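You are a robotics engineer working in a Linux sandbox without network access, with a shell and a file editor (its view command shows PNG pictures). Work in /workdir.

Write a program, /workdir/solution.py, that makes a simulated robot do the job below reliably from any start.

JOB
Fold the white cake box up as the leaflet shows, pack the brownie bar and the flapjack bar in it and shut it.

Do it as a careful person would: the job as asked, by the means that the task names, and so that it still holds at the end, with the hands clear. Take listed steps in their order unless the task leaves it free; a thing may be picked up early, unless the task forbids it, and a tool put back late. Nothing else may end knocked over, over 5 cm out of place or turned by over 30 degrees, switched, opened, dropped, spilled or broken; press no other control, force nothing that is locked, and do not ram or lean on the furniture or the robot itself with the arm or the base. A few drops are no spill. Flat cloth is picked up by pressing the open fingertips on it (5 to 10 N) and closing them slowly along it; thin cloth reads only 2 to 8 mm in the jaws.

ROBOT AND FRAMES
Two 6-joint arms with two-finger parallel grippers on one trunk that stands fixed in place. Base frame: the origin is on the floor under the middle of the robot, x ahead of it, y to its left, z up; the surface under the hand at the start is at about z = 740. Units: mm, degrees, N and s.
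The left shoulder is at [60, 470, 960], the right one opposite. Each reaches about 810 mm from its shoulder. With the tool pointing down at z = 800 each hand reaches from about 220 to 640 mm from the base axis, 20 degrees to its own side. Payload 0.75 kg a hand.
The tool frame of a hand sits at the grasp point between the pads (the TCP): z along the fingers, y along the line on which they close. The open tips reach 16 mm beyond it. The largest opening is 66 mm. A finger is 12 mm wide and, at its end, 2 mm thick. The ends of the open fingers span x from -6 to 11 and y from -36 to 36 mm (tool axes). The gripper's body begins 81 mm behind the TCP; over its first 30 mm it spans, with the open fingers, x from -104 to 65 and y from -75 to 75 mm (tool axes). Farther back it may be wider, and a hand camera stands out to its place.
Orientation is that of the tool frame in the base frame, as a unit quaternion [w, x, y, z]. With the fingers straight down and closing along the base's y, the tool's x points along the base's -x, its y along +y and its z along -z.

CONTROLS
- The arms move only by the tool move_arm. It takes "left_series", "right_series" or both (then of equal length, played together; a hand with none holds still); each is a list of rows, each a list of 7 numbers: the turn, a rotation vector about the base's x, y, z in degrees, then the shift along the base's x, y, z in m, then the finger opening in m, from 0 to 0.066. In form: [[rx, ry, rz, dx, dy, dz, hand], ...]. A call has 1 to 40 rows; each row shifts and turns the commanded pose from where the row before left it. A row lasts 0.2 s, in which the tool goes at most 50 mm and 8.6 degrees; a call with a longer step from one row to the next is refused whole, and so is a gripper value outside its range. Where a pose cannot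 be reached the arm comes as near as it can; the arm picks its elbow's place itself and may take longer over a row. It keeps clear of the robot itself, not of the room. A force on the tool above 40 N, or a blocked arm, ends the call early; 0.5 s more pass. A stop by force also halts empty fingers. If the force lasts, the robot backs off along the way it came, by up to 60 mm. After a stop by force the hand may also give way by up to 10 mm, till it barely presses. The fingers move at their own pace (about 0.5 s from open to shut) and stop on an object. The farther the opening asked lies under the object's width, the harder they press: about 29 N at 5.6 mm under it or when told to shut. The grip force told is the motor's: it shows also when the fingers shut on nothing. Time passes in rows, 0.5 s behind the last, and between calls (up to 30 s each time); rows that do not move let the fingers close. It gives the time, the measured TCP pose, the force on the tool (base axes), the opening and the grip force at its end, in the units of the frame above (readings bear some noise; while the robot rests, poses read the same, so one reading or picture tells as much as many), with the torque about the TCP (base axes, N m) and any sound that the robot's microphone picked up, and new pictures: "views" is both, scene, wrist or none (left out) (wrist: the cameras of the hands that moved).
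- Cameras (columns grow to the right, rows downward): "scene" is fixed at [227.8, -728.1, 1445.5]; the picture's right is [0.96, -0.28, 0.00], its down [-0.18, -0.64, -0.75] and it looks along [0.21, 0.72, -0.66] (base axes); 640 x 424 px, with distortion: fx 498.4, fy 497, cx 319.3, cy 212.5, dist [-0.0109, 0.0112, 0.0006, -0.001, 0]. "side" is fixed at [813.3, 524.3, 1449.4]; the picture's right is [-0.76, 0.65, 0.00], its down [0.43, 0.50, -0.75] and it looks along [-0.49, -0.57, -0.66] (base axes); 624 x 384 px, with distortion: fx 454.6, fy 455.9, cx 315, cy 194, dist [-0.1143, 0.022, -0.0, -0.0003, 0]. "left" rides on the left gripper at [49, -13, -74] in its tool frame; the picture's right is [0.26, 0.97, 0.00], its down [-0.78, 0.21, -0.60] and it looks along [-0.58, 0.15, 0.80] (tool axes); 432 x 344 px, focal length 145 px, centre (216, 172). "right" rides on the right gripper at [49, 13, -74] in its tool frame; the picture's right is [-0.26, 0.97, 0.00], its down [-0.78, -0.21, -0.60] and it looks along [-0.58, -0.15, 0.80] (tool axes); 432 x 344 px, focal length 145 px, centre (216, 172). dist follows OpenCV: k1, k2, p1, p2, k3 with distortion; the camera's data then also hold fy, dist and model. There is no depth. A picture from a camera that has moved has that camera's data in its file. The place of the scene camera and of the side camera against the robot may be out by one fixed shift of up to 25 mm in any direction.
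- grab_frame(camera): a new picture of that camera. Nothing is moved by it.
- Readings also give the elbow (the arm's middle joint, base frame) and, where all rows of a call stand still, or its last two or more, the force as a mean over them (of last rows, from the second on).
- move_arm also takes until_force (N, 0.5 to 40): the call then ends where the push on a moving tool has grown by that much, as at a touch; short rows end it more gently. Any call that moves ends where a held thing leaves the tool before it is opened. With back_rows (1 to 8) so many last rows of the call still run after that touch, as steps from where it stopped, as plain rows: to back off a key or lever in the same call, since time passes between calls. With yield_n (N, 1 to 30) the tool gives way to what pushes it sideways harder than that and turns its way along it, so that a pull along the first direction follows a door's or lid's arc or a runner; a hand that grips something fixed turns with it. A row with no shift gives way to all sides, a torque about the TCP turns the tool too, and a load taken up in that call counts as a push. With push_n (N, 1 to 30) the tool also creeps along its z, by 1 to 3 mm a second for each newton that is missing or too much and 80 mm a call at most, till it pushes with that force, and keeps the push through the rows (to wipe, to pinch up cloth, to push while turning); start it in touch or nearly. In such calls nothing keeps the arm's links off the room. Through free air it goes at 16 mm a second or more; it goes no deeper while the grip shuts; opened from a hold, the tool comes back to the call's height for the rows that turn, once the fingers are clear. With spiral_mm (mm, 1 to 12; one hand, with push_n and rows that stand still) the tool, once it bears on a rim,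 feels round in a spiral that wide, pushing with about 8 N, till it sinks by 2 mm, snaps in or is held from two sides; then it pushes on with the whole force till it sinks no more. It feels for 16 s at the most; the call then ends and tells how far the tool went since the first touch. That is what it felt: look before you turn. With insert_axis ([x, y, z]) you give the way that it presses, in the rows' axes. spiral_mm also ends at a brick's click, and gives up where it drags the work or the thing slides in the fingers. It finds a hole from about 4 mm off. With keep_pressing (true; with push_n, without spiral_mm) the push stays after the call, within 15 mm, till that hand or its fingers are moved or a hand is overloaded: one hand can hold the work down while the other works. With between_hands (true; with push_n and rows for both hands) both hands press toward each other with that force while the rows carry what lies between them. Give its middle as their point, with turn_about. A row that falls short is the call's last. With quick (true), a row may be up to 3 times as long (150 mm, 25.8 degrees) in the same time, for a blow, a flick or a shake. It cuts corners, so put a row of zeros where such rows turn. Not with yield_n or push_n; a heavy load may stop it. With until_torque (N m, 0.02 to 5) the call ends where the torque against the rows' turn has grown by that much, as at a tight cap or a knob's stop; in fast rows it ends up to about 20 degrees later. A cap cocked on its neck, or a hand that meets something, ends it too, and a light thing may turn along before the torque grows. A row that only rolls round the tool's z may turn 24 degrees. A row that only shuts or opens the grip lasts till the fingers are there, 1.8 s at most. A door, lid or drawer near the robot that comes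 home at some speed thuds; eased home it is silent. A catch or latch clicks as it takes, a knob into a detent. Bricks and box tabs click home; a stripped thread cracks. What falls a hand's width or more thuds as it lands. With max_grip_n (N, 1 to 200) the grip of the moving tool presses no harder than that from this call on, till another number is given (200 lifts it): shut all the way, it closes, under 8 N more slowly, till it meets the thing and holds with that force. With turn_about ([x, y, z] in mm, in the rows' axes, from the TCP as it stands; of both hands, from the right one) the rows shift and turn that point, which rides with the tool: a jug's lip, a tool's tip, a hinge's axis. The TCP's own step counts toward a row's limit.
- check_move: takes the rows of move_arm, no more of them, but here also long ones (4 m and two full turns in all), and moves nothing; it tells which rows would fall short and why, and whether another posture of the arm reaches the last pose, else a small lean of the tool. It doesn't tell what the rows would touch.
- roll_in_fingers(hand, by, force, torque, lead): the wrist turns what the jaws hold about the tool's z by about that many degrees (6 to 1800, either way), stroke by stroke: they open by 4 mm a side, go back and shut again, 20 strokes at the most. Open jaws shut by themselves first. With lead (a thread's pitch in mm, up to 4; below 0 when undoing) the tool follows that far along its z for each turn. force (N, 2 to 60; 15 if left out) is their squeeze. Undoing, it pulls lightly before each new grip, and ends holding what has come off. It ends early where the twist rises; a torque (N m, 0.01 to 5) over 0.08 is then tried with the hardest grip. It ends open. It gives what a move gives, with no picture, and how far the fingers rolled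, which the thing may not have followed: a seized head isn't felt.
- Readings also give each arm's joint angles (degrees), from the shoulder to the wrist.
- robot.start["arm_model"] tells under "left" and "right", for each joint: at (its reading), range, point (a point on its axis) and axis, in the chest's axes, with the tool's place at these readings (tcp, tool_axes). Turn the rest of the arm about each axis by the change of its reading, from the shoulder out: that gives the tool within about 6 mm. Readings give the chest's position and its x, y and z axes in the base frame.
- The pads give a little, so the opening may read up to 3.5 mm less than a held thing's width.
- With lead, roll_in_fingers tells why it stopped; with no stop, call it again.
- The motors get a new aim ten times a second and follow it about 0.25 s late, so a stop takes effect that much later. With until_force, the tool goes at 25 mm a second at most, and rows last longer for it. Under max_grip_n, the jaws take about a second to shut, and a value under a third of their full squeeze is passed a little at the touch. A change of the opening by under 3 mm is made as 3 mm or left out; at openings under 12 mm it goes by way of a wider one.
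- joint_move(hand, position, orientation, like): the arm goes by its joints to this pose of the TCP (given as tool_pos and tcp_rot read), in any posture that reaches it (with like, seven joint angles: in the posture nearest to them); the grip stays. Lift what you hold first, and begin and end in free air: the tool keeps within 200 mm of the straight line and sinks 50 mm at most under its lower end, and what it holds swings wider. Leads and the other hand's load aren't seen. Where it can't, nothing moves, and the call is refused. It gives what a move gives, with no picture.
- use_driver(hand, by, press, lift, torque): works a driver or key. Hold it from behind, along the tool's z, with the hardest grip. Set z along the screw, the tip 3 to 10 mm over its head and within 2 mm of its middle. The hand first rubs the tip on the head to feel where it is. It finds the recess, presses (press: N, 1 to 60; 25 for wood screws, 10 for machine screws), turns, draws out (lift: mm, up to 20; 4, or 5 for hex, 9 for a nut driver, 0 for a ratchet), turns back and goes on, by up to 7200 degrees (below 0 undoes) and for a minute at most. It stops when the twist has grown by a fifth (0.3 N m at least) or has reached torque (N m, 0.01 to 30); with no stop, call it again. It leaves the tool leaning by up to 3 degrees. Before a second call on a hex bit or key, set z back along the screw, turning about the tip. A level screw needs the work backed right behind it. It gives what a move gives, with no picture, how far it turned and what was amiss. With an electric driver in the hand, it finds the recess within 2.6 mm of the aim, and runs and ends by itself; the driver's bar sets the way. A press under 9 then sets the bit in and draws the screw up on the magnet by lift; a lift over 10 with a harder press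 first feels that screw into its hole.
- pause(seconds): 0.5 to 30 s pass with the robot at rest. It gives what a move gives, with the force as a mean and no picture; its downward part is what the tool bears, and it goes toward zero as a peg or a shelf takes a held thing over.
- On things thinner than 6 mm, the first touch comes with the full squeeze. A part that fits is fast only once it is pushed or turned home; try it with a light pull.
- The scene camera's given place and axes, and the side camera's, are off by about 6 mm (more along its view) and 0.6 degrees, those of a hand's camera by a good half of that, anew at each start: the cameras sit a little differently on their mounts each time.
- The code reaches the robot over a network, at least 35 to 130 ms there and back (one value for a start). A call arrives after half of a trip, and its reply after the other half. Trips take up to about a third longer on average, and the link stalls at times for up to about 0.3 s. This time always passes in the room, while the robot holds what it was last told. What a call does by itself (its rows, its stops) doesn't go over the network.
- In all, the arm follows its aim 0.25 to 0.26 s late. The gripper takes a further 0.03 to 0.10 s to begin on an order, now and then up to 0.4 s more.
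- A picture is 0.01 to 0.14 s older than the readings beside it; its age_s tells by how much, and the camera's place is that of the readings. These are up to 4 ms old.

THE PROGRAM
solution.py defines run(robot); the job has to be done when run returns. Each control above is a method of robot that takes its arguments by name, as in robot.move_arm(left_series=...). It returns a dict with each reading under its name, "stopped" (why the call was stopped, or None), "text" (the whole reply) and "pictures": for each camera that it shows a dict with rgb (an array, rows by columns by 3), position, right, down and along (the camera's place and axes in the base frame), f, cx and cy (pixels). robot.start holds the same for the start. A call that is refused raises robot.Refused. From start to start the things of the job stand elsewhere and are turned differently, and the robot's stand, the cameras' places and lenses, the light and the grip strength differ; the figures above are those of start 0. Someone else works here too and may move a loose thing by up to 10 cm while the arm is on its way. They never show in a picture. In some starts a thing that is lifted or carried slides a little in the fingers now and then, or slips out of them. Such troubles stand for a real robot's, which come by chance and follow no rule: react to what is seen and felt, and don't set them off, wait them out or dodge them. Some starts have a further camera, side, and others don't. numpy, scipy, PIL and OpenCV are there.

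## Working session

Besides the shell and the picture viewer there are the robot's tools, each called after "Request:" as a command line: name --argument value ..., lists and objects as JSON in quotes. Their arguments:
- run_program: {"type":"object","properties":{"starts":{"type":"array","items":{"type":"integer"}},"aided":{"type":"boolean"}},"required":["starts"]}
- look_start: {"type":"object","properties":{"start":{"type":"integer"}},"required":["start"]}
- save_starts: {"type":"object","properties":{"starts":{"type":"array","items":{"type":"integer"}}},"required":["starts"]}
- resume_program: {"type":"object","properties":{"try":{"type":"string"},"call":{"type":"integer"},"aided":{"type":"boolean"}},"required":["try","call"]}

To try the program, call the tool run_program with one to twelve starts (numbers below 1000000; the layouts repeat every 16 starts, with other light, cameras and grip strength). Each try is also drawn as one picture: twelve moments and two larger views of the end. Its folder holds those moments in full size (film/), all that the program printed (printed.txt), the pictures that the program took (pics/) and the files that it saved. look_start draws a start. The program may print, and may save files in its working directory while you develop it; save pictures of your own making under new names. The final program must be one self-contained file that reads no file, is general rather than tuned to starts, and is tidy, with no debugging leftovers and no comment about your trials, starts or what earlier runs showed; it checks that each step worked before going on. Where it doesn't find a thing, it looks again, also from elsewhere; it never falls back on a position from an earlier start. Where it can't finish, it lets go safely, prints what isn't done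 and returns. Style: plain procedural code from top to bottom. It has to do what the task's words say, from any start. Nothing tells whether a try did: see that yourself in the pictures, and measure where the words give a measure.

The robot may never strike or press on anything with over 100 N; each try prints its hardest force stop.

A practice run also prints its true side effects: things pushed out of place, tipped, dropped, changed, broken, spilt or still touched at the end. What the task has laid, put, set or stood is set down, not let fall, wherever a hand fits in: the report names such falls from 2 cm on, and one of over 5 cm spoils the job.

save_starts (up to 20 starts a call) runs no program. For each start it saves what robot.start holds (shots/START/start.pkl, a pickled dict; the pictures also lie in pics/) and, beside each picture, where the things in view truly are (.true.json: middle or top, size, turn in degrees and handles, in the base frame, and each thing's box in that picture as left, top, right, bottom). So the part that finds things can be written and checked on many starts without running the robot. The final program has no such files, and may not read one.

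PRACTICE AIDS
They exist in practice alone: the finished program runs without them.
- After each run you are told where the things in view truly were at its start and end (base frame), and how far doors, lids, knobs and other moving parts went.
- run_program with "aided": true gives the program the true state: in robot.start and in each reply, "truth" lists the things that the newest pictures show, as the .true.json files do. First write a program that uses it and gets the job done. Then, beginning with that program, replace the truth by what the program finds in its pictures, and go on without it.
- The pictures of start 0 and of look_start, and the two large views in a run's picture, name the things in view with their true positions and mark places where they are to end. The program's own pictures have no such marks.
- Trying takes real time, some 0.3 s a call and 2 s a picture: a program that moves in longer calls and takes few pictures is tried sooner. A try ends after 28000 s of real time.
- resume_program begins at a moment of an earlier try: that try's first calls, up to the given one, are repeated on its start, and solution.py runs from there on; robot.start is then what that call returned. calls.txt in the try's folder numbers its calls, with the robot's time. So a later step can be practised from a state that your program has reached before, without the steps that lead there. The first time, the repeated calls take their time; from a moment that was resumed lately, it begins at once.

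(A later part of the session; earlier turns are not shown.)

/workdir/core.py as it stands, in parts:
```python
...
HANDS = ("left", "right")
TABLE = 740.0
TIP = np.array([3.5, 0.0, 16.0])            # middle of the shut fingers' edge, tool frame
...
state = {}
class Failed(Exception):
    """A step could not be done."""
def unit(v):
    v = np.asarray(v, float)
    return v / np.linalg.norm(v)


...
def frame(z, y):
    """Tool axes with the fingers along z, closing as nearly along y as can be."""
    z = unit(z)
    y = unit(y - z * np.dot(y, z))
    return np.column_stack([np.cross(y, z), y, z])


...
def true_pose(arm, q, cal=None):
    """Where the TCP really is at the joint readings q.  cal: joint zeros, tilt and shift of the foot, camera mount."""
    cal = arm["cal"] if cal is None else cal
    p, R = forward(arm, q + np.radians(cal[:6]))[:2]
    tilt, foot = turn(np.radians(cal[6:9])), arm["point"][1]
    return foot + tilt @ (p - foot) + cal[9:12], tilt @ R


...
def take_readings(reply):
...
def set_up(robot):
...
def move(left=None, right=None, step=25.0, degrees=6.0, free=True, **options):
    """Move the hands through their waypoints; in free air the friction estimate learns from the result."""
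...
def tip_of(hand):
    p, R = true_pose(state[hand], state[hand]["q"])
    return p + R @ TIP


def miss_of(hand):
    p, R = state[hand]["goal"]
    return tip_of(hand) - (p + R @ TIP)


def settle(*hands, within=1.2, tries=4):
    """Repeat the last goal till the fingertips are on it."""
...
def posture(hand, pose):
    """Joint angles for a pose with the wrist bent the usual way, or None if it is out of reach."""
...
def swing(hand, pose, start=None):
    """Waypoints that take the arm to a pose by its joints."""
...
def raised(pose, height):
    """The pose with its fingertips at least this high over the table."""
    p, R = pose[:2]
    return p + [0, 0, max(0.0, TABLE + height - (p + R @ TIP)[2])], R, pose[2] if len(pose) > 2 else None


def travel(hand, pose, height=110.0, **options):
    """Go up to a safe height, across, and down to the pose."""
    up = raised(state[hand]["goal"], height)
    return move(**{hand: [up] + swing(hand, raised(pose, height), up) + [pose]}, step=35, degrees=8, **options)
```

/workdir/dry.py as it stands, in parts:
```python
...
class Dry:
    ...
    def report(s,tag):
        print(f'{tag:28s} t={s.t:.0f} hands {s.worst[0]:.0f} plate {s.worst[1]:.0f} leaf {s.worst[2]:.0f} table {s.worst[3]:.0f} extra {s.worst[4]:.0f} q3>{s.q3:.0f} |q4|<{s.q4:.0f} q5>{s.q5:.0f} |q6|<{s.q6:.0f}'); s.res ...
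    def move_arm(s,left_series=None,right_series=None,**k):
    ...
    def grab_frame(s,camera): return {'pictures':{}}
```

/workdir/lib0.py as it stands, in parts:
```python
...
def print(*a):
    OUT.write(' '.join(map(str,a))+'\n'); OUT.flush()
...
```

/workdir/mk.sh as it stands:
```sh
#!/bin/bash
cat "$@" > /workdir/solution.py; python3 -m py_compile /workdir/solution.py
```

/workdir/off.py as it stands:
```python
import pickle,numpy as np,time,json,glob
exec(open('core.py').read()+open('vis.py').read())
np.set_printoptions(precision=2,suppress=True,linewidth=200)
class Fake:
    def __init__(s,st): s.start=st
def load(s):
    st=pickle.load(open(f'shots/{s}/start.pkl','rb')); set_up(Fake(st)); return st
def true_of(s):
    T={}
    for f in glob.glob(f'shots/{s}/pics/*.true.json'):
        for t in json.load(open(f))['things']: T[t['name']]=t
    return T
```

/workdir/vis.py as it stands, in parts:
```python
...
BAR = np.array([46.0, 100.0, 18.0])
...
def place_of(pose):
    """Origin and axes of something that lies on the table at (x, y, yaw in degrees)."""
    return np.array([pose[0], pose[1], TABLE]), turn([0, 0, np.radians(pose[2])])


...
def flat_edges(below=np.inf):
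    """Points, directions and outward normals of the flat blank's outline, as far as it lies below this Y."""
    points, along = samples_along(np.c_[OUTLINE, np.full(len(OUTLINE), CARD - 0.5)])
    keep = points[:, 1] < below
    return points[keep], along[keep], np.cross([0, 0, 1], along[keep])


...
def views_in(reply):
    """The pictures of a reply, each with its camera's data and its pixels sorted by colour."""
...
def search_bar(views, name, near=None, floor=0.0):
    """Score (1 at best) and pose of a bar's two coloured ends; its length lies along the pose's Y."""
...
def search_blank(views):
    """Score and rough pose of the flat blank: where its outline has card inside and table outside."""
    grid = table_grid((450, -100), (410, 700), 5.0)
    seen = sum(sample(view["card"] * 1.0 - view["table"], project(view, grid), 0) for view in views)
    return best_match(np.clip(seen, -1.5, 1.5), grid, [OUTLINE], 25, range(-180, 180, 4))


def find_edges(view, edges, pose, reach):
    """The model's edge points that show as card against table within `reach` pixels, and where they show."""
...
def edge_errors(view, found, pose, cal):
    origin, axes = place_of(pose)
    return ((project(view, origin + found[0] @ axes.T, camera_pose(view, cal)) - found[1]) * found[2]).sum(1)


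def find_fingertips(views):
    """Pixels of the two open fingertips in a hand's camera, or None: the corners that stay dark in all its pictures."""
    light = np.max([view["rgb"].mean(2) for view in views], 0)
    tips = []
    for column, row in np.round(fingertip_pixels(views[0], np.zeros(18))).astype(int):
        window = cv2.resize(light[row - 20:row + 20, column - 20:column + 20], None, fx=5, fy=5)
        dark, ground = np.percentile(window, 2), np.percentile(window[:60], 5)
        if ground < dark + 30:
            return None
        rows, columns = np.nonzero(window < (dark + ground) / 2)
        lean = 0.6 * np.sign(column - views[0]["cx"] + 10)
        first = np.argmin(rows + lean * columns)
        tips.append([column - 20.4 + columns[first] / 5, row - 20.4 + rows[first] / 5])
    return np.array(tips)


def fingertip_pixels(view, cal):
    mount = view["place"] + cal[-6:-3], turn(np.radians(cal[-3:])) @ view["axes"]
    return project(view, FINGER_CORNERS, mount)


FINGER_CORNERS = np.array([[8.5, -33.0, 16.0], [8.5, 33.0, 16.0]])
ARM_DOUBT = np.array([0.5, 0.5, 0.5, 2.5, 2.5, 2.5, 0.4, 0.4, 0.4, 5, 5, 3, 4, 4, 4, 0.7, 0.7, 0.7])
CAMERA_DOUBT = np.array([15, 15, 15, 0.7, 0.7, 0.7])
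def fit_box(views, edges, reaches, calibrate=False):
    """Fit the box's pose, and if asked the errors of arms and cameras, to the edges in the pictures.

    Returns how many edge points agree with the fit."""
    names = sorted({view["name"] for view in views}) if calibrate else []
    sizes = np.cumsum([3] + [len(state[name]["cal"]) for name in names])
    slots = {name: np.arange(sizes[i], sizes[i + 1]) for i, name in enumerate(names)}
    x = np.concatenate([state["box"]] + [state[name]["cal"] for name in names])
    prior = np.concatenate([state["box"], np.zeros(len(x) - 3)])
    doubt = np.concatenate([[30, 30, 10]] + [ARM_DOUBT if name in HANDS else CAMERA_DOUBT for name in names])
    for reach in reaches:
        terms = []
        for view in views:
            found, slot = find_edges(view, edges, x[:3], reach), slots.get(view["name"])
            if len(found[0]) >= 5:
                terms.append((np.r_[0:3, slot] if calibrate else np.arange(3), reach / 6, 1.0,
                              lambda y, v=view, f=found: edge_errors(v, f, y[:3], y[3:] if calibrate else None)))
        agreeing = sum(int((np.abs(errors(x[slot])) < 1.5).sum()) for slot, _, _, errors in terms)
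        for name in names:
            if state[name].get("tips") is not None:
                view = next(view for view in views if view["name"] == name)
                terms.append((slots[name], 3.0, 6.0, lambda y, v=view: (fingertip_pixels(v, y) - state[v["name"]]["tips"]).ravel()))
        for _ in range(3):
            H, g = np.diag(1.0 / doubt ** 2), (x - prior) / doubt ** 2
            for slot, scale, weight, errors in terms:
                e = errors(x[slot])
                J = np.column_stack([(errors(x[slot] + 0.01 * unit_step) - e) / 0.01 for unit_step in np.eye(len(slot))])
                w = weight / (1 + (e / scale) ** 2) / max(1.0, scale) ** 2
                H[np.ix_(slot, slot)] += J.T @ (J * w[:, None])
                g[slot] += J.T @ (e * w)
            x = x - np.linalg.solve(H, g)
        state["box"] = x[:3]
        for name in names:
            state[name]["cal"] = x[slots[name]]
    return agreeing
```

```bash
cd /workdir && python3 - <<'E'
s=open('vis.py').read()
a=s.index('def find_fingertips'); b=s.index('ARM_DOUBT')
open('tipsdev.py','w').write(s[a:b])
s=s[:a]+s[b:]
a=s.index('        for name in names:\n            if state[name].get("tips")'); b=s.index('        for _ in range(3):')
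s=s[:a]+s[b:]
a=s.index('    for reach in reaches:')
s=s[:a]+'''    for reach in reaches:
        scale = max(0.5, reach / 6)
        found = [find_edges(view, edges, x[:3], reach) for view in views]
        for _ in range(3):
            H, g, agreeing = np.diag(1.0 / doubt ** 2), (x - prior) / doubt ** 2, []
            for view, points in zip(views, found):
                slot = np.r_[0:3, slots[view["name"]]] if calibrate else np.arange(3)
                trials = x[slot] + 0.01 * np.eye(len(slot) + 1, len(slot), -1)
                errors = np.array([edge_errors(view, points, y[:3], y[3:] if calibrate else None) for y in trials])
                e, J = errors[0], (errors[1:] - errors[0]).T / 0.01
                weight = 1 / (1 + (e / scale) ** 2) / max(1.0, scale) ** 2
                H[np.ix_(slot, slot)] += J.T @ (J * weight[:, None])
                g[slot] += J.T @ (e * weight)
                agreeing.append(int((np.abs(e) < 1.5).sum()))
            x = x - np.linalg.solve(H, g)
        state["box"] = x[:3]
        for name in names:
            state[name]["cal"] = x[slots[name]]
    return np.array(agreeing)
'''
s=s.replace("Returns how many edge points agree with the fit.","Returns how many edge points of each picture agree with the fit.")
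open('vis.py','w').write(s)
E
cat > job1.py <<'E'

# ---------------------------------------------------------------- poses and looks

WORK_POSE = np.array([390.0, -40.0, 0.0])   # where both arms reach all round the box
BASE = (0.0, 0.0, 0.0)
DOWN, ALONG_X, ALONG_Y = np.array([0, 0, -1.0]), np.array([1.0, 0, 0]), np.array([0, 1.0, 0])
# Fingertips, finger direction and closing direction of the right hand's calibration poses.
SURVEY = [((330, -180, 90), (0.2, 0.8, -1), (0, 1, 0)), ((420, -220, 130), (-0.5, 0.7, -1), (1, 0, 0)),
          ((400, -80, 100), (0, 0, -1), (1, 0, 0)), ((330, 20, 90), (0.4, -0.2, -1), (1, 1, 0)),
          ((370, -160, 100), (-0.5, -0.5, -1), (-1, 0, 0)), ((420, -80, 160), (-0.5, 0.7, -1), (-1, -1, 0)),
          ((380, 20, 160), (0.6, 0.4, -1), (-1, -1, 0)), ((350, -190, 160), (0.6, -0.6, -1), (-1, -1, 0))]


def at(tip, z, y, opening=0.0, finger=0, on=None):
    """A waypoint with the fingertips (or the one on this side of the jaws) at a point of the box frame."""
    origin, axes = place_of(state["box"] if on is None else on)
    R = axes @ frame(z, np.asarray(y, float))
    return origin + axes @ tip - R @ (TIP + [0, finger * opening / 2, 0]), R, opening


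def mirrored(hand, tip, z, y):
    """A pose given for the right hand, as it is for this hand."""
    flip = np.array([1, 1 if hand == "right" else -1, 1])
    return flip * tip, flip * z, flip * y * flip[1]


def rest(*hands, **options):
    """Take hands up and aside, where their cameras overlook the table."""
    ways = {}
    for hand in hands:
        up = raised(state[hand]["goal"], 130)
        ways[hand] = [up] + swing(hand, at(*mirrored(hand, (330, -300, 230), (0, 0.15, -1), ALONG_Y), 66, on=BASE), up)
    return move(**ways, step=35, degrees=8, **options)


def look(*cameras):
    return [view for camera in cameras for view in views_in(state["robot"].grab_frame(camera=camera))]


def grip(hand, opening, force=200):
    state[hand]["opening"] = opening
    rows = [[0.0] * 6 + [opening / 1000]] * 2
    return take_readings(state["robot"].move_arm(**{hand + "_series": rows}, max_grip_n=force))[hand + "_width"]


def calibrate(poses):
    """Find the flat blank, and the errors of the arms and cameras from pictures of it."""
    for _ in range(3):
        overview = views_in(rest(*HANDS, views="both"))
        views = []
        for hand in HANDS:
            for pose in poses:
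                views += views_in(move(**{hand: swing(hand, at(*mirrored(hand, *pose), 66, on=BASE))},
                                       step=35, degrees=8, views="wrist"))
            overview += views_in(rest(hand, views="wrist"))
        score, state["box"] = search_blank(overview + views)
        fit_box(overview, flat_edges(), (20, 14, 9, 5), calibrate=True)
        agreeing = fit_box(overview + views, flat_edges(), (20, 14, 9, 5, 3, 3), calibrate=True)
        for hand in HANDS:
            state[hand]["goal"] = true_pose(state[hand], state[hand]["q"])
        note("calibrate", score, agreeing, overview + views)
        if np.sum(agreeing < 25) <= len(agreeing) // 5:
            return
    raise Failed("the flat box isn't seen clearly")


def locate_blank(views):
    """Measure the flat blank's pose again; search for it if it isn't where it was."""
    if fit_box(views, flat_edges(), (12, 7, 4, 3)).sum() < 60 * len(views):
        views = views + look("scene", *HANDS)
        state["box"] = search_blank(views)[1]
        if fit_box(views, flat_edges(), (12, 7, 4, 3)).sum() < 150:
            raise Failed("the flat box isn't seen")


# ---------------------------------------------------------------- the bars

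BARS = ("brownie", "flapjack")
BAR_GRIP = 4.0      # N, well under what dents cake


def find_bar(name):
    """Pose of a bar, seen from the resting hands or else from over the table's left half."""
    views = views_in(rest(*HANDS, views="both"))
    for tip in ((400, 200, 200), (450, 50, 200), None):
        score, pose = search_bar(views, name)
        if score > 0.45:
            return pose
        if tip:
            views = views_in(travel("left", at(tip, (0.2, -0.3, -1), ALONG_Y, 66, on=BASE), 180, views="both"))
    raise Failed("the %s bar isn't seen" % name)


def over_bar(pose, height, lean, opening=66):
    """Waypoint of the left hand across a bar, leaning along it; the hand's camera is on the pose's +Y side."""
    return at((0, 0, height), (0, -lean, -1), ALONG_X, opening, on=pose)


def plan_carry(pose, goals):
    """The way round and the lean with which the left hand reaches a bar and one of the goals."""
    for lean in (0.0, 0.3, 0.55, 0.85):
        options = []
        for source in (pose, pose + [0, 0, 180]):
            for goal in goals:
                q = [posture("left", over_bar(place, height, lean)) for place in (source, goal) for height in (5, 70)]
                if all(angles is not None and angles[2] > 0.5 for angles in q):
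                    options.append((abs(q[0][5] - 0.5) + abs(q[2][5] - 0.5), source, goal))
        if options:
            return (*min(options, key=lambda option: option[0])[1:], lean)
    return None


def carry_bar(name, pose, goals, floor=0.0, clearance=10.0):
    """Pick a bar up lightly with the left hand and set it down at a goal.  False if it got away."""
    for _ in range(4):
        plan = plan_carry(pose, goals)
        if plan is None:
            return False
        pose, goal, lean = plan
        hover = over_bar(pose, 36, lean)
        if np.linalg.norm(hover[0] - state["left"]["goal"][0]) > 40:
            travel("left", hover, 90)
        score, seen = search_bar(views_in(move(left=swing("left", hover), views="wrist")), name, pose)
        note("bar", name, score, pose, seen, lean)
        if score < 0.4:
            return False
        seen[2] = pose[2] + (seen[2] - pose[2] + 90) % 180 - 90
        shift, pose = np.abs(seen - pose), seen
        if shift.max() < 8:
            break
    else:
        return False
    move(left=over_bar(pose, 28, lean))
    settle("left", within=2)
    move(left=over_bar(pose, 8, lean), step=8)
    width = grip("left", 0, BAR_GRIP)
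    note("gripped", width)
    if abs(width - BAR[0]) < 6:
        height = 8 + floor + clearance
        up = over_bar(pose, height, lean, 0)
        way = [up] + [raised(step, height) for step in swing("left", over_bar(goal, height, lean, 0), up)]
        move(left=way, step=20)
        settle("left", within=2)
        if abs(state["left"]["width"] - BAR[0]) < 6:
            move(left=over_bar(goal, 7 + floor, lean, 0), step=6, free=False)
    held = abs(state["left"]["width"] - BAR[0]) < 6
    note("set down", state["left"]["width"])
    grip("left", 55 if floor else 66)
    move(left=raised(state["left"]["goal"], 80), step=12)
    return held


def clear_bars():
    """Put the bars that lie where the box will be worked on aside, as far as the left hand reaches them."""
    for _ in range(6):
        views = views_in(rest(*HANDS, views="both"))
        bars = {}
        for name in BARS:
            score, pose = search_bar(views, name)
            bars[name] = pose if score > 0.45 else find_bar(name)
        for name, other in (BARS, BARS[::-1]):
            pose = bars[name]
            nearest = pose[1] - np.abs(place_of(pose)[1][1, :2]) @ BAR[:2] / 2
            spots = [np.array([x, 290.0, 0.0]) for x in (480, 330, 405) if np.hypot(*(bars[other][:2] - [x, 290])) > 120]
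            goals = [spot + [0, 0, yaw] for spot in spots[:1] for yaw in (0, 45, 90)]
            if nearest < WORK_POSE[1] + 240 and plan_carry(pose, goals):
                carry_bar(name, pose, goals)
                break
        else:
            return


# ---------------------------------------------------------------- sliding the box

def slide(goal, spots):
    """Press the shut fingers on spots of the card and slide it to a pose."""
    leans = {"left": (0.3, -0.6, -1), "right": (0, 0.1, -1)}

    def fingers(pose, height):
        origin, axes = place_of(pose)
        return {hand: at(origin + axes @ [*spot, height] - [0, 0, TABLE], leans[hand], ALONG_Y, on=BASE)
                for hand, spot in spots.items()}

    start = state["box"].copy()
    for hand, pose in fingers(start, 30).items():
        travel(hand, pose)
    locate_blank(look(*spots))
    if np.abs(state["box"] - start).max() > 10:
        return
    start = state["box"].copy()
    move(**fingers(start, 14), step=8)
    move(**fingers(start, -2), step=5, free=False)
    count = int(max(np.linalg.norm((goal - start)[:2]) / 12, abs(goal[2] - start[2]) / 4)) + 1
    path = [fingers(start + (goal - start) * (i + 1) / count, -2) for i in range(count)]
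    move(**{hand: [poses[hand] for poses in path] for hand in spots}, free=False)
    note("slid", *spots)
    state["box"] = goal.copy()
    locate_blank(views_in(move(**fingers(goal, 70), step=15, views="both")))


def bring_blank():
    """Slide the flat blank to the work pose, with the bars out of its way."""
    for _ in range(6):
        clear_bars()
        locate_blank(look("scene", *HANDS))
        off = WORK_POSE - state["box"]
        note("blank", off)
        if np.abs(off[:2]).max() < 8 and abs(off[2]) < 3:
            return
        origin, axes = place_of(state["box"])
        beyond = np.hypot(*((origin + axes @ [0, 50, 0])[:2] - state["left"]["point"][1][:2])) - 660
        if beyond > 0:
            slide(state["box"] + [*unit(off[:2]) * (beyond + 30), 0], {"right": (0, -180)})
        else:
            slide(WORK_POSE, {"left": (0, 50), "right": (0, -180)})
    raise Failed("the flat box doesn't slide to where both hands reach it")
E
cat > dev.py <<'E'

# ---------------------------------------------------------------- development helpers
import pickle, time
np.set_printoptions(precision=1, suppress=True, linewidth=250)
OUT = open('out.txt', 'w'); LOG = []; NCALL = [0]; TRUTH = {}
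def say(*a):
    OUT.write(' '.join(f'{x:.2f}' if isinstance(x, (float, np.floating)) else str(x) for x in a) + '\n'); OUT.flush()
def truth(r):
    t = r.get('truth', [])
    if isinstance(t, dict): t = t['things']
    return {a['name'].replace('white cake box ', '').replace('white cake ', ''): a for a in t}
SHORT = {'right side': 'RS', 'left side': 'LS', 'right front ear': 'RFE', 'left front ear': 'LFE', 'right back ear': 'RBE', 'left back ear': 'LBE', 'front wall': 'FW', 'wall top': 'WT', 'inner wall': 'IW', 'back wall': 'BW', 'lid': 'LID', 'right lid wing': 'RW', 'left lid wing': 'LW', 'lid flap': 'LF'}
def angles(r):
    t = truth(r); b = t.get('box', {}); TRUTH.update(t)
    c = np.r_[b['centre'][:2], (b['yaw'] + 360) % 360 - 180] - state.get('box', 0) if b else ''
    return f"dbox {c}{' tilt %s' % b['tilt'] if b.get('tilt') else ''} " + ' '.join(f"{s}={t[k]['now']:.0f}" for k, s in SHORT.items() if k in t and abs(t[k]['now']) > 0.6)
class Spy:
    def __init__(s, robot): s.robot = robot; s.start = robot.start; s.Refused = robot.Refused
    def __getattr__(s, n):
        def f(**k):
            r = getattr(s.robot, n)(**k); NCALL[0] += 1
            if r.get('pictures'): LOG.append((NCALL[0], r, {h: state[h]['q'].copy() for h in HANDS}, state.get('box'))); TRUTH.update(truth(r))
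            if r.get('stopped'): say('  STOP', NCALL[0], r['stopped'][:150])
            for l in r.get('text', '').split('\n'):
                if 'sound' in l or 'click' in l or 'short' in l: say('  TEXT', NCALL[0], l[:200])
            s.last = r
            return r
        return f
def to_box(p): o, B = place_of(state['box']); return B.T @ (p - o)
def tell(tag, *hands, pic=False):
    r = state['robot'].grab_frame(camera='scene') if pic else state['robot'].last; B = place_of(state['box'])[1]
    say(f"#{NCALL[0]} {tag}", *[f"{h[0].upper()} tip={to_box(tip_of(h))} miss={B.T @ miss_of(h)} F={(B.T @ state[h]['force']).round()} w={state[h]['width']:.0f}" for h in hands], angles(r) if r.get('pictures') else '')
def note(tag, *a):
    if tag == 'calibrate':
        tell('calibrate'); say('   ', a[0], a[1], state['box'])
        for h in HANDS:
            V = [v for v in a[2] if v['name'] == h]; t = find_fingertips(V)
            say('   ', h, state[h]['cal'], None if t is None else (t - fingertip_pixels(V[0], state[h]['cal'])).ravel())
    elif tag == 'slid': tell(tag, *a)
    elif tag == 'blank': tell(f'blank {a[0]}')
    elif a and all(isinstance(x, str) and x in HANDS for x in a): tell(tag, *a)
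    else: say(f'#{NCALL[0]}', tag, *a)
def dump():
    pickle.dump(LOG, open('log.pkl', 'wb'))
    pickle.dump((NCALL[0], {k: v for k, v in state.items() if k != 'robot'}), open('cp_end.pkl', 'wb'))
def check(name):
    pickle.dump((NCALL[0], {k: v for k, v in state.items() if k != 'robot'}), open(f'cp_{name}.pkl', 'wb')); say('CHECKPOINT', name, NCALL[0])
def resume(robot, path):
    robot = Spy(robot); NCALL[0], d = pickle.load(open('/workdir/runs/' + path, 'rb'))
    state.update(d); state['robot'] = robot; robot.last = robot.start
    return robot
E
cat tipsdev.py >> dev.py
cat > job2.py <<'E'

# ---------------------------------------------------------------- folding

HOLD = 24.0     # N with which one hand keeps the card in place


def hold(hand, spot, z, y, force=HOLD):
    """Press the shut fingertips on a spot of the flat card."""
    travel(hand, at((*spot, 16), z, y))
    settle(hand, within=2, tries=2)
    move(**{hand: at((*spot, 2), z, y)}, step=4, free=False)
    note("touch", hand)
    bear(hand, [0, 0, -force])


def fold_flat_flap(hand, hinge, outward, length, y, path):
    """Raise a flap off the table by the friction of a pad on its edge, then lead the pad on along a path.

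    The path lists (distance outward from the hinge, height) of the pad's tip."""
    outward = np.array([*outward, 0.0])

    def pad(distance, height):
        return at([*hinge, height] + distance * outward, DOWN - 0.08 * outward, y, 66, np.sign(outward @ y))

    travel(hand, pad(length + 7, 14), 75)
    settle(hand, within=1.5, tries=2)
    move(**{hand: pad(length + 7, 0)}, step=4, free=False)
    note("down", hand)
    move(**{hand: pad(length - 12, 1)}, step=3, free=False)
    note("in", hand)
    arc = [pad((length - 12) * np.cos(a), 3 + length * np.sin(a)) for a in np.radians([6, 12, 19, 26, 33, 40])]
    move(**{hand: arc}, step=8, free=False, views="both")
    note("arc", hand)
    move(**{hand: [pad(*point) for point in path]}, step=6, free=False, views="both")
    note("over", hand)
    move(**{hand: [pad(0, length - 10), pad(25, length + 15)]}, step=10, views="both")
    note("free", hand)


def raise_sides():
    hold("left", (0, 55), (0.1, -0.5, -1), -ALONG_X)
    for side in (-1, 1):
        fold_flat_flap("right", (side * 81.5, -55), (side, 0), 53.5, ALONG_X, [(15, 42), (-12, 38), (-28, 24)])
E
cat > exp/e12.py <<'E'
def run(robot):
    robot=Spy(robot); set_up(robot)
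    try:
        calibrate(SURVEY[::2]); bring_blank(); calibrate(SURVEY); check('cal')
        raise_sides(); check('sides')
    except Failed as e: say('FAILED',e)
    finally: dump()
E
cat > dr.py <<'E'
import sys,dry,numpy as np
src=''.join(open(f).read() for f in sys.argv[1:-1]); exec(src)
np.set_printoptions(precision=1,suppress=True)
def dead_band(arm,q): return np.zeros((2,6))
def bear(*a): pass
def note(*a): pass
def tell(*a,**k): pass
def check(*a): pass
def say(*a): pass
robot=dry.Dry(globals()); set_up(robot); state['box']=WORK_POSE.copy()
exec(open(sys.argv[-1]).read())
E
cat > d1.py <<'E'
rest(*HANDS); robot.report('rest')
for hand in HANDS:
    for pose in SURVEY:
        move(**{hand: swing(hand, at(*mirrored(hand, *pose), 66, on=BASE))},step=35, degrees=8); robot.report(hand+str(pose[0]))
    rest(hand); robot.report('rest')
hold("left", (0, 55), (0.1, -0.5, -1), -ALONG_X); robot.report('hold')
for side in (-1, 1):
    fold_flat_flap("right", (side * 81.5, -55), (side, 0), 53.5, ALONG_X, [(15, 42), (-12, 38), (-28, 24)]); robot.report('side')
from off import true_of
for s in range(16):
    T=true_of(s); print(s,[(lambda p: p and (p[0].round(),p[1],p[2]))(plan_carry(np.array([*T[k+' bar']['centre'][:2],T[k+' bar']['yaw']]),[np.array([480,290,a]) for a in(0,45,90)])) for k in BARS])
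E
python3 dr.py core.py vis.py job1.py job2.py d1.py
```

```text
rest                         t=3 hands 159 plate 190 leaf 275 table 308 extra 999 q3>71 |q4|<8 q5>70 |q6|<53
left(330, -180, 90)          t=6 hands 405 plate 78 leaf 209 table 122 extra 999 q3>115 |q4|<82 q5>26 |q6|<45
left(420, -220, 130)         t=11 hands 401 plate 86 leaf 117 table 122 extra 999 q3>90 |q4|<80 q5>28 |q6|<84
left(400, -80, 100)          t=14 hands 277 plate 156 leaf 117 table 153 extra 999 q3>72 |q4|<35 q5>70 |q6|<139
left(330, 20, 90)            t=17 hands 160 plate 73 leaf 150 table 142 extra 999 q3>53 |q4|<24 q5>71 |q6|<137
left(370, -160, 100)         t=23 hands 162 plate 75 leaf 140 table 133 extra 999 q3>52 |q4|<23 q5>81 |q6|<113
left(420, -80, 160)          t=27 hands 267 plate 147 leaf 135 table 148 extra 999 q3>53 |q4|<42 q5>79 |q6|<111
left(380, 20, 160)           t=30 hands 183 plate 137 leaf 150 table 183 extra 999 q3>70 |q4|<36 q5>38 |q6|<107
left(350, -190, 160)         t=32 hands 199 plate 88 leaf 214 table 176 extra 999 q3>86 |q4|<39 q5>44 |q6|<56
rest                         t=39 hands 301 plate 88 leaf 231 table 176 extra 999 q3>99 |q4|<39 q5>70 |q6|<56
right(330, -180, 90)         t=43 hands 404 plate 78 leaf 209 table 122 extra 999 q3>115 |q4|<82 q5>26 |q6|<45
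right(420, -220, 130)        t=48 hands 401 plate 86 leaf 117 table 122 extra 999 q3>90 |q4|<80 q5>28 |q6|<84
right(400, -80, 100)         t=51 hands 277 plate 156 leaf 117 table 153 extra 999 q3>72 |q4|<35 q5>70 |q6|<139
right(330, 20, 90)           t=54 hands 160 plate 73 leaf 150 table 142 extra 999 q3>53 |q4|<24 q5>71 |q6|<137
right(370, -160, 100)        t=60 hands 162 plate 75 leaf 140 table 133 extra 999 q3>52 |q4|<23 q5>81 |q6|<113
right(420, -80, 160)         t=64 hands 267 plate 147 leaf 135 table 148 extra 999 q3>53 |q4|<42 q5>79 |q6|<111
right(380, 20, 160)          t=67 hands 183 plate 137 leaf 150 table 183 extra 999 q3>70 |q4|<36 q5>38 |q6|<107
right(350, -190, 160)        t=69 hands 199 plate 88 leaf 214 table 176 extra 999 q3>86 |q4|<39 q5>44 |q6|<56
rest                         t=76 hands 301 plate 88 leaf 231 table 176 extra 999 q3>99 |q4|<39 q5>70 |q6|<56
hold                         t=83 hands 254 plate 110 leaf 123 table 53 extra 999 q3>87 |q4|<30 q5>27 |q6|<126
side                         t=100 hands 31 plate 7 leaf 129 table 82 extra 999 q3>89 |q4|<8 q5>41 |q6|<156
side                         t=115 hands 32 plate 64 leaf 5 table 82 extra 999 q3>35 |q4|<5 q5>54 |q6|<150
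0 [(array([340., 301.,  88.]), array([480, 290,  90]), 0.0), (array([527., 154.,  78.]), array([480, 290,  90]), 0.0)]
1 [(array([486., 333.,  47.]), array([480, 290,  90]), 0.0), (array([413., 185.,  79.]), array([480, 290,  90]), 0.0)]
2 [(array([305., 115.,  72.]), array([480, 290,  90]), 0.0), (array([523., 226.,   2.]), array([480, 290,  90]), 0.0)]
3 [(array([331., 212.,  78.]), array([480, 290,  90]), 0.0), (array([466., 150.,  61.]), array([480, 290,  90]), 0.0)]
4 [(array([270., 239.,  60.]), array([480, 290,  90]), 0.0), (array([476., 199., 111.]), array([480, 290,  90]), 0.0)]
5 [(array([314., 228., 164.]), array([480, 290,  90]), 0.0), (array([477., 253., 139.]), array([480, 290,  90]), 0.0)]
6 [(array([363.,   2.,  92.]), array([480, 290,  90]), 0.0), (array([526., -28.,  71.]), array([480, 290,  90]), 0.85)]
7 [(array([281., 208., 102.]), array([480, 290,  90]), 0.0), (array([452., 204., 167.]), array([480, 290,  90]), 0.0)]
8 [(array([341., 130.,  17.]), array([480, 290,  90]), 0.0), (array([462., 174., 159.]), array([480, 290,  90]), 0.0)]
9 [(array([293., 217.,  57.]), array([480, 290,  90]), 0.0), (array([421., 198.,   5.]), array([480, 290,  90]), 0.0)]
10 [(array([322., 174.,  -9.]), array([480, 290,  90]), 0.0), (array([457., 212., 124.]), array([480, 290,  90]), 0.0)]
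11 [(array([312., 265., 131.]), array([480, 290,  90]), 0.0), (array([596., 224., 161.]), array([480, 290,  90]), 0.0)]
12 [(array([322., 100.,  -9.]), array([480, 290,  90]), 0.0), (array([525., 177., 114.]), array([480, 290,  90]), 0.0)]
13 [(array([355., 180., 138.]), array([480, 290,  90]), 0.0), (array([493., 163.,  89.]), array([480, 290,  90]), 0.0)]
14 [(array([366., 159.,  84.]), array([480, 290,  90]), 0.0), (array([521., 205., 122.]), array([480, 290,  90]), 0.0)]
15 [(array([321., 173.,  -9.]), array([480, 290,  90]), 0.0), None]
```

```bash
cd /workdir && python3 - <<'E'
s=open('job1.py').read()
s=s.replace('''"""Waypoint of the left hand across a bar, leaning along it; the hand's camera is on the pose's +Y side."""
    return at((0, 0, height), (0, -lean, -1), ALONG_X, opening, on=pose)''','''"""Waypoint of the left hand across a bar, with a lean across and along it."""
    return at((0, 0, height), (lean[0], -lean[1], -1), ALONG_X, opening, on=pose)''')
s=s.replace("for lean in (0.0, 0.3, 0.55, 0.85):","for lean in [(across, along) for across in (0, 0.12, -0.12) for along in (0, 0.3, 0.55, 0.85)]:")
s=s.replace("angles[2] > 0.5 for","angles[2] > 0.4 for")
open('job1.py','w').write(s)
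E
python3 dr.py core.py vis.py job1.py job2.py d1.py | tail -1; ./mk.sh core.py vis.py job1.py job2.py dev.py exp/e12.py
cat > out.sh <<'E'
#!/bin/bash
n=$(ls -d /workdir/runs/* | tail -1 | xargs basename | cut -c1-3); for d in /workdir/runs/${n}_*; do echo "== $d"; if [ -n "$1" ]; then grep -E "$1" $d/out.txt; else cat $d/out.txt; fi; done
E
```

```text
15 [(array([321., 173.,  -9.]), array([480, 290,  90]), (0, 0)), (array([585., 151., -30.]), array([480, 290,  90]), (0.12, 0))]
```

Request:
run_program --starts '[10,6,13]' --aided true

```text
start 10: the program ran to its end; ended at 282 s after 153 calls; force stops 0; side effects: none; picture: runs/013_start10/film.png
truly, at the start (base frame, mm): white cake box middle [425.0, -81.0, 741.0], turned 176.0 degrees; brownie bar middle [322.0, 174.0, 749.0], turned -9.0 degrees; white cake box inside top [425.0, -83.0, 743.0], turned 176.0 degrees; flapjack bar middle [457.0, 212.0, 749.0], turned -56.0 degrees; white cake box right side middle [317.0, -73.0, 741.0], turned to -0.0 degrees (shut 90.0, open 0.0); white cake box right back ear middle [309.0, -185.0, 741.0], turned to 0.0 degrees (shut 90.0, open 0.0); white cake box inner wall middle [439.0, 91.0, 741.0], turned to -0.0 degrees (shut 90.0, open 0.0); white cake box back wall middle [417.0, -194.0, 741.0], turned to -0.0 degrees (shut 90.0, open 0.0); white cake box right front ear middle [326.0, 39.0, 741.0], turned to -0.0 degrees (shut 90.0, open 0.0); white cake box wall top middle [436.0, 61.0, 741.0], turned to -0.0 degrees (shut 90.0, open 0.0); white cake box front wall middle [434.0, 32.0, 741.0], turned to -0.0 degrees (shut 90.0, open 0.0); white cake box right lid wing middle [311.0, -298.0, 741.0], turned to 0.0 degrees (shut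 90.0, open 0.0); white cake box left side middle [533.0, -90.0, 741.0], turned to -0.0 degrees (shut 90.0, open 0.0); white cake box lid middle [408.0, -302.0, 741.0], turned to 0.0 degrees (shut 90.0, open 0.0); white cake box left back ear middle [524.0, -202.0, 741.0], turned to 0.0 degrees (shut 90.0, open 0.0); white cake box left front ear middle [542.0, 23.0, 741.0], turned to -0.0 degrees (shut 90.0, open 0.0)
truly, at the end (base frame, mm): white cake box middle [393.0, -45.0, 742.0], turned 178.0 degrees; brownie bar middle [323.0, 288.0, 749.0], turned -91.0 degrees; white cake box inside top [393.0, -46.0, 743.0], turned 178.0 degrees; flapjack bar middle [477.0, 285.0, 749.0], turned -90.0 degrees; white cake box lid middle [386.0, -266.0, 741.0], turned to 0.0 degrees (shut 90.0, open 0.0); white cake box front wall middle [396.0, 69.0, 742.0], turned to 0.0 degrees (shut 90.0, open 0.0); white cake box back wall middle [389.0, -158.0, 742.0], turned to -0.0 degrees (shut 90.0, open 0.0); white cake box wall top middle [397.0, 99.0, 742.0], turned to 0.0 degrees (shut 90.0, open 0.0); white cake box right lid wing middle [289.0, -266.0, 742.0], turned to 0.1 degrees (shut 90.0, open 0.0); white cake box left lid wing middle [484.0, -272.0, 742.0], turned to 0.1 degrees (shut 90.0, open 0.0); white cake box right front ear middle [288.0, 71.0, 742.0], turned to 0.0 degrees (shut 90.0, open 0.0); white cake box right side middle [285.0, -41.0, 742.0], turned to 0.0 degrees (shut 90.0, open 0.0); white cake box inner wall middle [398.0, 128.0, 742.0], turned to 0.0 degrees (shut 90.0, open 0.0); white cake box right back ear middle [281.0, -154.0, 742.0], turned to 0.0 degrees (shut 90.0, open 0.0); white cake box left back ear middle [497.0, -160.0, 742.0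], turned to 0.0 degrees (shut 90.0, open 0.0); white cake box left front ear middle [504.0, 65.0, 742.0], turned to 0.0 degrees (shut 90.0, open 0.0)
truly, parts that move: white cake box right side turns from 90 (shut) to 0 (open) degrees: -0 at the start, -0 to -0 on the way, 0 at the end; white cake box right back ear turns from 90 (shut) to 0 (open) degrees: 0 at the start, 0 to 0 on the way, 0 at the end; white cake box inner wall turns from 90 (shut) to 0 (open) degrees: -0 at the start, -0 to -0 on the way, 0 at the end; white cake box back wall turns from 90 (shut) to 0 (open) degrees: -0 at the start, -0 to -0 on the way, -0 at the end; white cake box right front ear turns from 90 (shut) to 0 (open) degrees: -0 at the start, -0 to -0 on the way, 0 at the end; white cake box wall top turns from 90 (shut) to 0 (open) degrees: -0 at the start, -0 to -0 on the way, 0 at the end; white cake box front wall turns from 90 (shut) to 0 (open) degrees: -0 at the start, -0 to -0 on the way, 0 at the end; white cake box right lid wing turns from 90 (shut) to 0 (open) degrees: 0 at the start, 0 to 0.1 on the way, 0.1 at the end

start 6: the program ran to its end; ended at 194 s after 70 calls; force stops 0; side effects: cb flapjack on the floor; cb flapjack was dropped, not set down; flapjack bar was let fall 72 cm into its place; picture: runs/013_start6/film.png
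truly, at the start (base frame, mm): white cake box middle [420.0, -283.0, 741.0], turned 141.0 degrees; brownie bar middle [363.0, 2.0, 749.0], turned -88.0 degrees; white cake box inside top [419.0, -285.0, 743.0], turned 141.0 degrees; flapjack bar middle [526.0, -28.0, 749.0], turned 71.0 degrees; white cake box right back ear middle [265.0, -304.0, 741.0], turned to 0.0 degrees (shut 90.0, open 0.0); white cake box back wall middle [349.0, -372.0, 741.0], turned to -0.0 degrees (shut 90.0, open 0.0); white cake box right side middle [335.0, -216.0, 741.0], turned to -0.0 degrees (shut 90.0, open 0.0); white cake box right lid wing middle [203.0, -398.0, 741.0], turned to 0.0 degrees (shut 90.0, open 0.0); white cake box lid middle [281.0, -456.0, 741.0], turned to 0.0 degrees (shut 90.0, open 0.0); white cake box left back ear middle [433.0, -439.0, 741.0], turned to 0.0 degrees (shut 90.0, open 0.0); white cake box left side middle [504.0, -351.0, 741.0], turned to -0.0 degrees (shut 90.0, open 0.0); white cake box left lid wing middle [355.0, -520.0, 741.0], turned to 0.0 degrees (shut 90.0, open 0.0); white cake box right front ear middle [406.0, -128.0, 741.0], turned to -0.0 degrees (shut 90.0, open 0.0); white cake box front wall middle [490.0, -195.0, 741.0], turned to -0.0 degrees (shut 90.0, open 0.0); white cake box lid flap middle [216.0, -537.0, 741.0], turned to 0.0 degrees (shut 90.0, open 0.0); leaflet middle [505.0, -550.0, 873.0], turned -132.0 degrees
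truly, at the end (base frame, mm): white cake box middle [420.0, -283.0, 741.0], turned 141.0 degrees; brownie bar middle [484.0, 286.0, 749.0], turned -90.0 degrees; white cake box inside top [419.0, -285.0, 743.0], turned 141.0 degrees; flapjack bar middle [332.0, 285.0, 9.0], turned 89.0 degrees; white cake box right back ear middle [265.0, -304.0, 741.0], turned to 0.0 degrees (shut 90.0, open 0.0); white cake box back wall middle [349.0, -372.0, 741.0], turned to -0.0 degrees (shut 90.0, open 0.0); white cake box right side middle [335.0, -216.0, 741.0], turned to -0.0 degrees (shut 90.0, open 0.0); white cake box right front ear middle [406.0, -128.0, 741.0], turned to -0.0 degrees (shut 90.0, open 0.0); white cake box right lid wing middle [203.0, -398.0, 741.0], turned to 0.0 degrees (shut 90.0, open 0.0); white cake box lid middle [281.0, -456.0, 741.0], turned to 0.0 degrees (shut 90.0, open 0.0); white cake box left back ear middle [433.0, -439.0, 741.0], turned to 0.0 degrees (shut 90.0, open 0.0); white cake box left side middle [504.0, -351.0, 741.0], turned to -0.0 degrees (shut 90.0, open 0.0); white cake box inner wall middle [528.0, -149.0, 741.0], turned to -0.0 degrees (shut 90.0, open 0.0); white cake box front wall middle [490.0, -195.0, 741.0], turned to -0.0 degrees (shut 90.0, open 0.0); white cake box wall top middle [509.0, -172.0, 741.0], turned to -0.0 degrees (shut 90.0, open 0.0); white cake box left lid wing middle [355.0, -520.0, 741.0], turned to 0.0 degrees (shut 90.0, open 0.0)
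truly, parts that move: white cake box right back ear turns from 90 (shut) to 0 (open) degrees: 0 at the start, 0 to 0 on the way, 0 at the end; white cake box back wall turns from 90 (shut) to 0 (open) degrees: -0 at the start, -0 to -0 on the way, -0 at the end; white cake box right side turns from 90 (shut) to 0 (open) degrees: -0 at the start, -0 to -0 on the way, -0 at the end; white cake box right lid wing turns from 90 (shut) to 0 (open) degrees: 0 at the start, 0 to 0 on the way, 0 at the end; white cake box lid turns from 90 (shut) to 0 (open) degrees: 0 at the start, 0 to 0 on the way, 0 at the end; white cake box left back ear turns from 90 (shut) to 0 (open) degrees: 0 at the start, 0 to 0 on the way, 0 at the end; white cake box left side turns from 90 (shut) to 0 (open) degrees: -0 at the start, -0 to -0 on the way, -0 at the end; white cake box left lid wing turns from 90 (shut) to 0 (open) degrees: 0 at the start, 0 to 0 on the way, 0 at the end

start 13: the program ran to its end; ended at 267 s after 105 calls; force stops 0; side effects: cake box is still touched; picture: runs/013_start13/film.png
truly, at the start (base frame, mm): white cake box middle [364.0, -102.0, 742.0], turned 156.0 degrees; brownie bar middle [355.0, 180.0, 749.0], turned 138.0 degrees; white cake box inside top [363.0, -104.0, 743.0], turned 156.0 degrees; flapjack bar middle [493.0, 163.0, 749.0], turned 89.0 degrees; white cake box back wall middle [318.0, -206.0, 742.0], turned to -0.0 degrees (shut 90.0, open 0.0); white cake box right side middle [264.0, -59.0, 742.0], turned to 0.0 degrees (shut 90.0, open 0.0); white cake box right back ear middle [220.0, -162.0, 742.0], turned to 0.0 degrees (shut 90.0, open 0.0); white cake box left side middle [463.0, -146.0,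 742.0], turned to -0.0 degrees (shut 90.0, open 0.0); white cake box front wall middle [409.0, 2.0, 742.0], turned to -0.0 degrees (shut 90.0, open 0.0); white cake box left back ear middle [418.0, -249.0, 742.0], turned to 0.0 degrees (shut 90.0, open 0.0); white cake box right front ear middle [310.0, 44.0, 742.0], turned to -0.0 degrees (shut 90.0, open 0.0); white cake box wall top middle [421.0, 29.0, 742.0], turned to 0.0 degrees (shut 90.0, open 0.0); white cake box lid middle [275.0, -305.0, 741.0], turned to 0.0 degrees (shut 90.0, open 0.0); white cake box left front ear middle [508.0, -42.0, 742.0], turned to 0.0 degrees (shut 90.0, open 0.0); white cake box right lid wing middle [184.0, -269.0, 742.0], turned to 0.0 degrees (shut 90.0, open 0.0); white cake box inner wall middle [433.0, 56.0, 742.0], turned to 0.0 degrees (shut 90.0, open 0.0)
truly, at the end (base frame, mm): white cake box middle [391.0, -40.0, 741.0], turned 178.0 degrees; brownie bar middle [475.0, 296.0, 749.0], turned 83.0 degrees; white cake box inside top [391.0, -42.0, 743.0], turned 178.0 degrees; flapjack bar middle [328.0, 290.0, 749.0], turned 90.0 degrees; white cake box front wall middle [395.0, 73.0, 742.0], turned to 0.0 degrees (shut 90.0, open 0.0); white cake box wall top middle [396.0, 103.0, 742.0], turned to 0.0 degrees (shut 90.0, open 0.0); white cake box left back ear middle [495.0, -157.0, 742.0], turned to 0.0 degrees (shut 90.0, open 0.0); white cake box inner wall middle [397.0, 132.0, 742.0], turned to 0.0 degrees (shut 90.0, open 0.0); white cake box left side middle [499.0, -44.0, 741.0], turned to 0.0 degrees (shut 90.0, open 0.0); white cake box right front ear middle [287.0, 76.0, 742.0], turned to 0.0 degrees (shut 90.0, open 0.0); white cake box left front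 ear middle [503.0, 68.0, 742.0], turned to 0.0 degrees (shut 90.0, open 0.0); white cake box back wall middle [387.0, -154.0, 741.0], turned to 0.0 degrees (shut 90.0, open 0.0); white cake box right side middle [283.0, -36.0, 742.0], turned to 0.0 degrees (shut 90.0, open 0.0); white cake box left lid wing middle [480.0, -268.0, 742.0], turned to 0.1 degrees (shut 90.0, open 0.0); white cake box lid middle [383.0, -261.0, 741.0], turned to -0.0 degrees (shut 90.0, open 0.0); leaflet middle [665.0, -145.0, 873.0], turned -78.0 degrees
truly, parts that move: white cake box back wall turns from 90 (shut) to 0 (open) degrees: -0 at the start, -0 to -0 on the way, 0 at the end; white cake box right side turns from 90 (shut) to 0 (open) degrees: 0 at the start, 0 to 0 on the way, 0 at the end; white cake box right back ear turns from 90 (shut) to 0 (open) degrees: 0 at the start, 0 to 0.1 on the way, 0.1 at the end; white cake box left side turns from 90 (shut) to 0 (open) degrees: -0 at the start, -0 to -0 on the way, 0 at the end; white cake box front wall turns from 90 (shut) to 0 (open) degrees: -0 at the start, -0 to -0 on the way, 0 at the end; white cake box left back ear turns from 90 (shut) to 0 (open) degrees: 0 at the start, 0 to 0 on the way, 0 at the end; white cake box right front ear turns from 90 (shut) to 0 (open) degrees: -0 at the start, -0 to -0 on the way, 0 at the end; white cake box wall top turns from 90 (shut) to 0 (open) degrees: 0 at the start, 0 to 0 on the way, 0 at the end
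```

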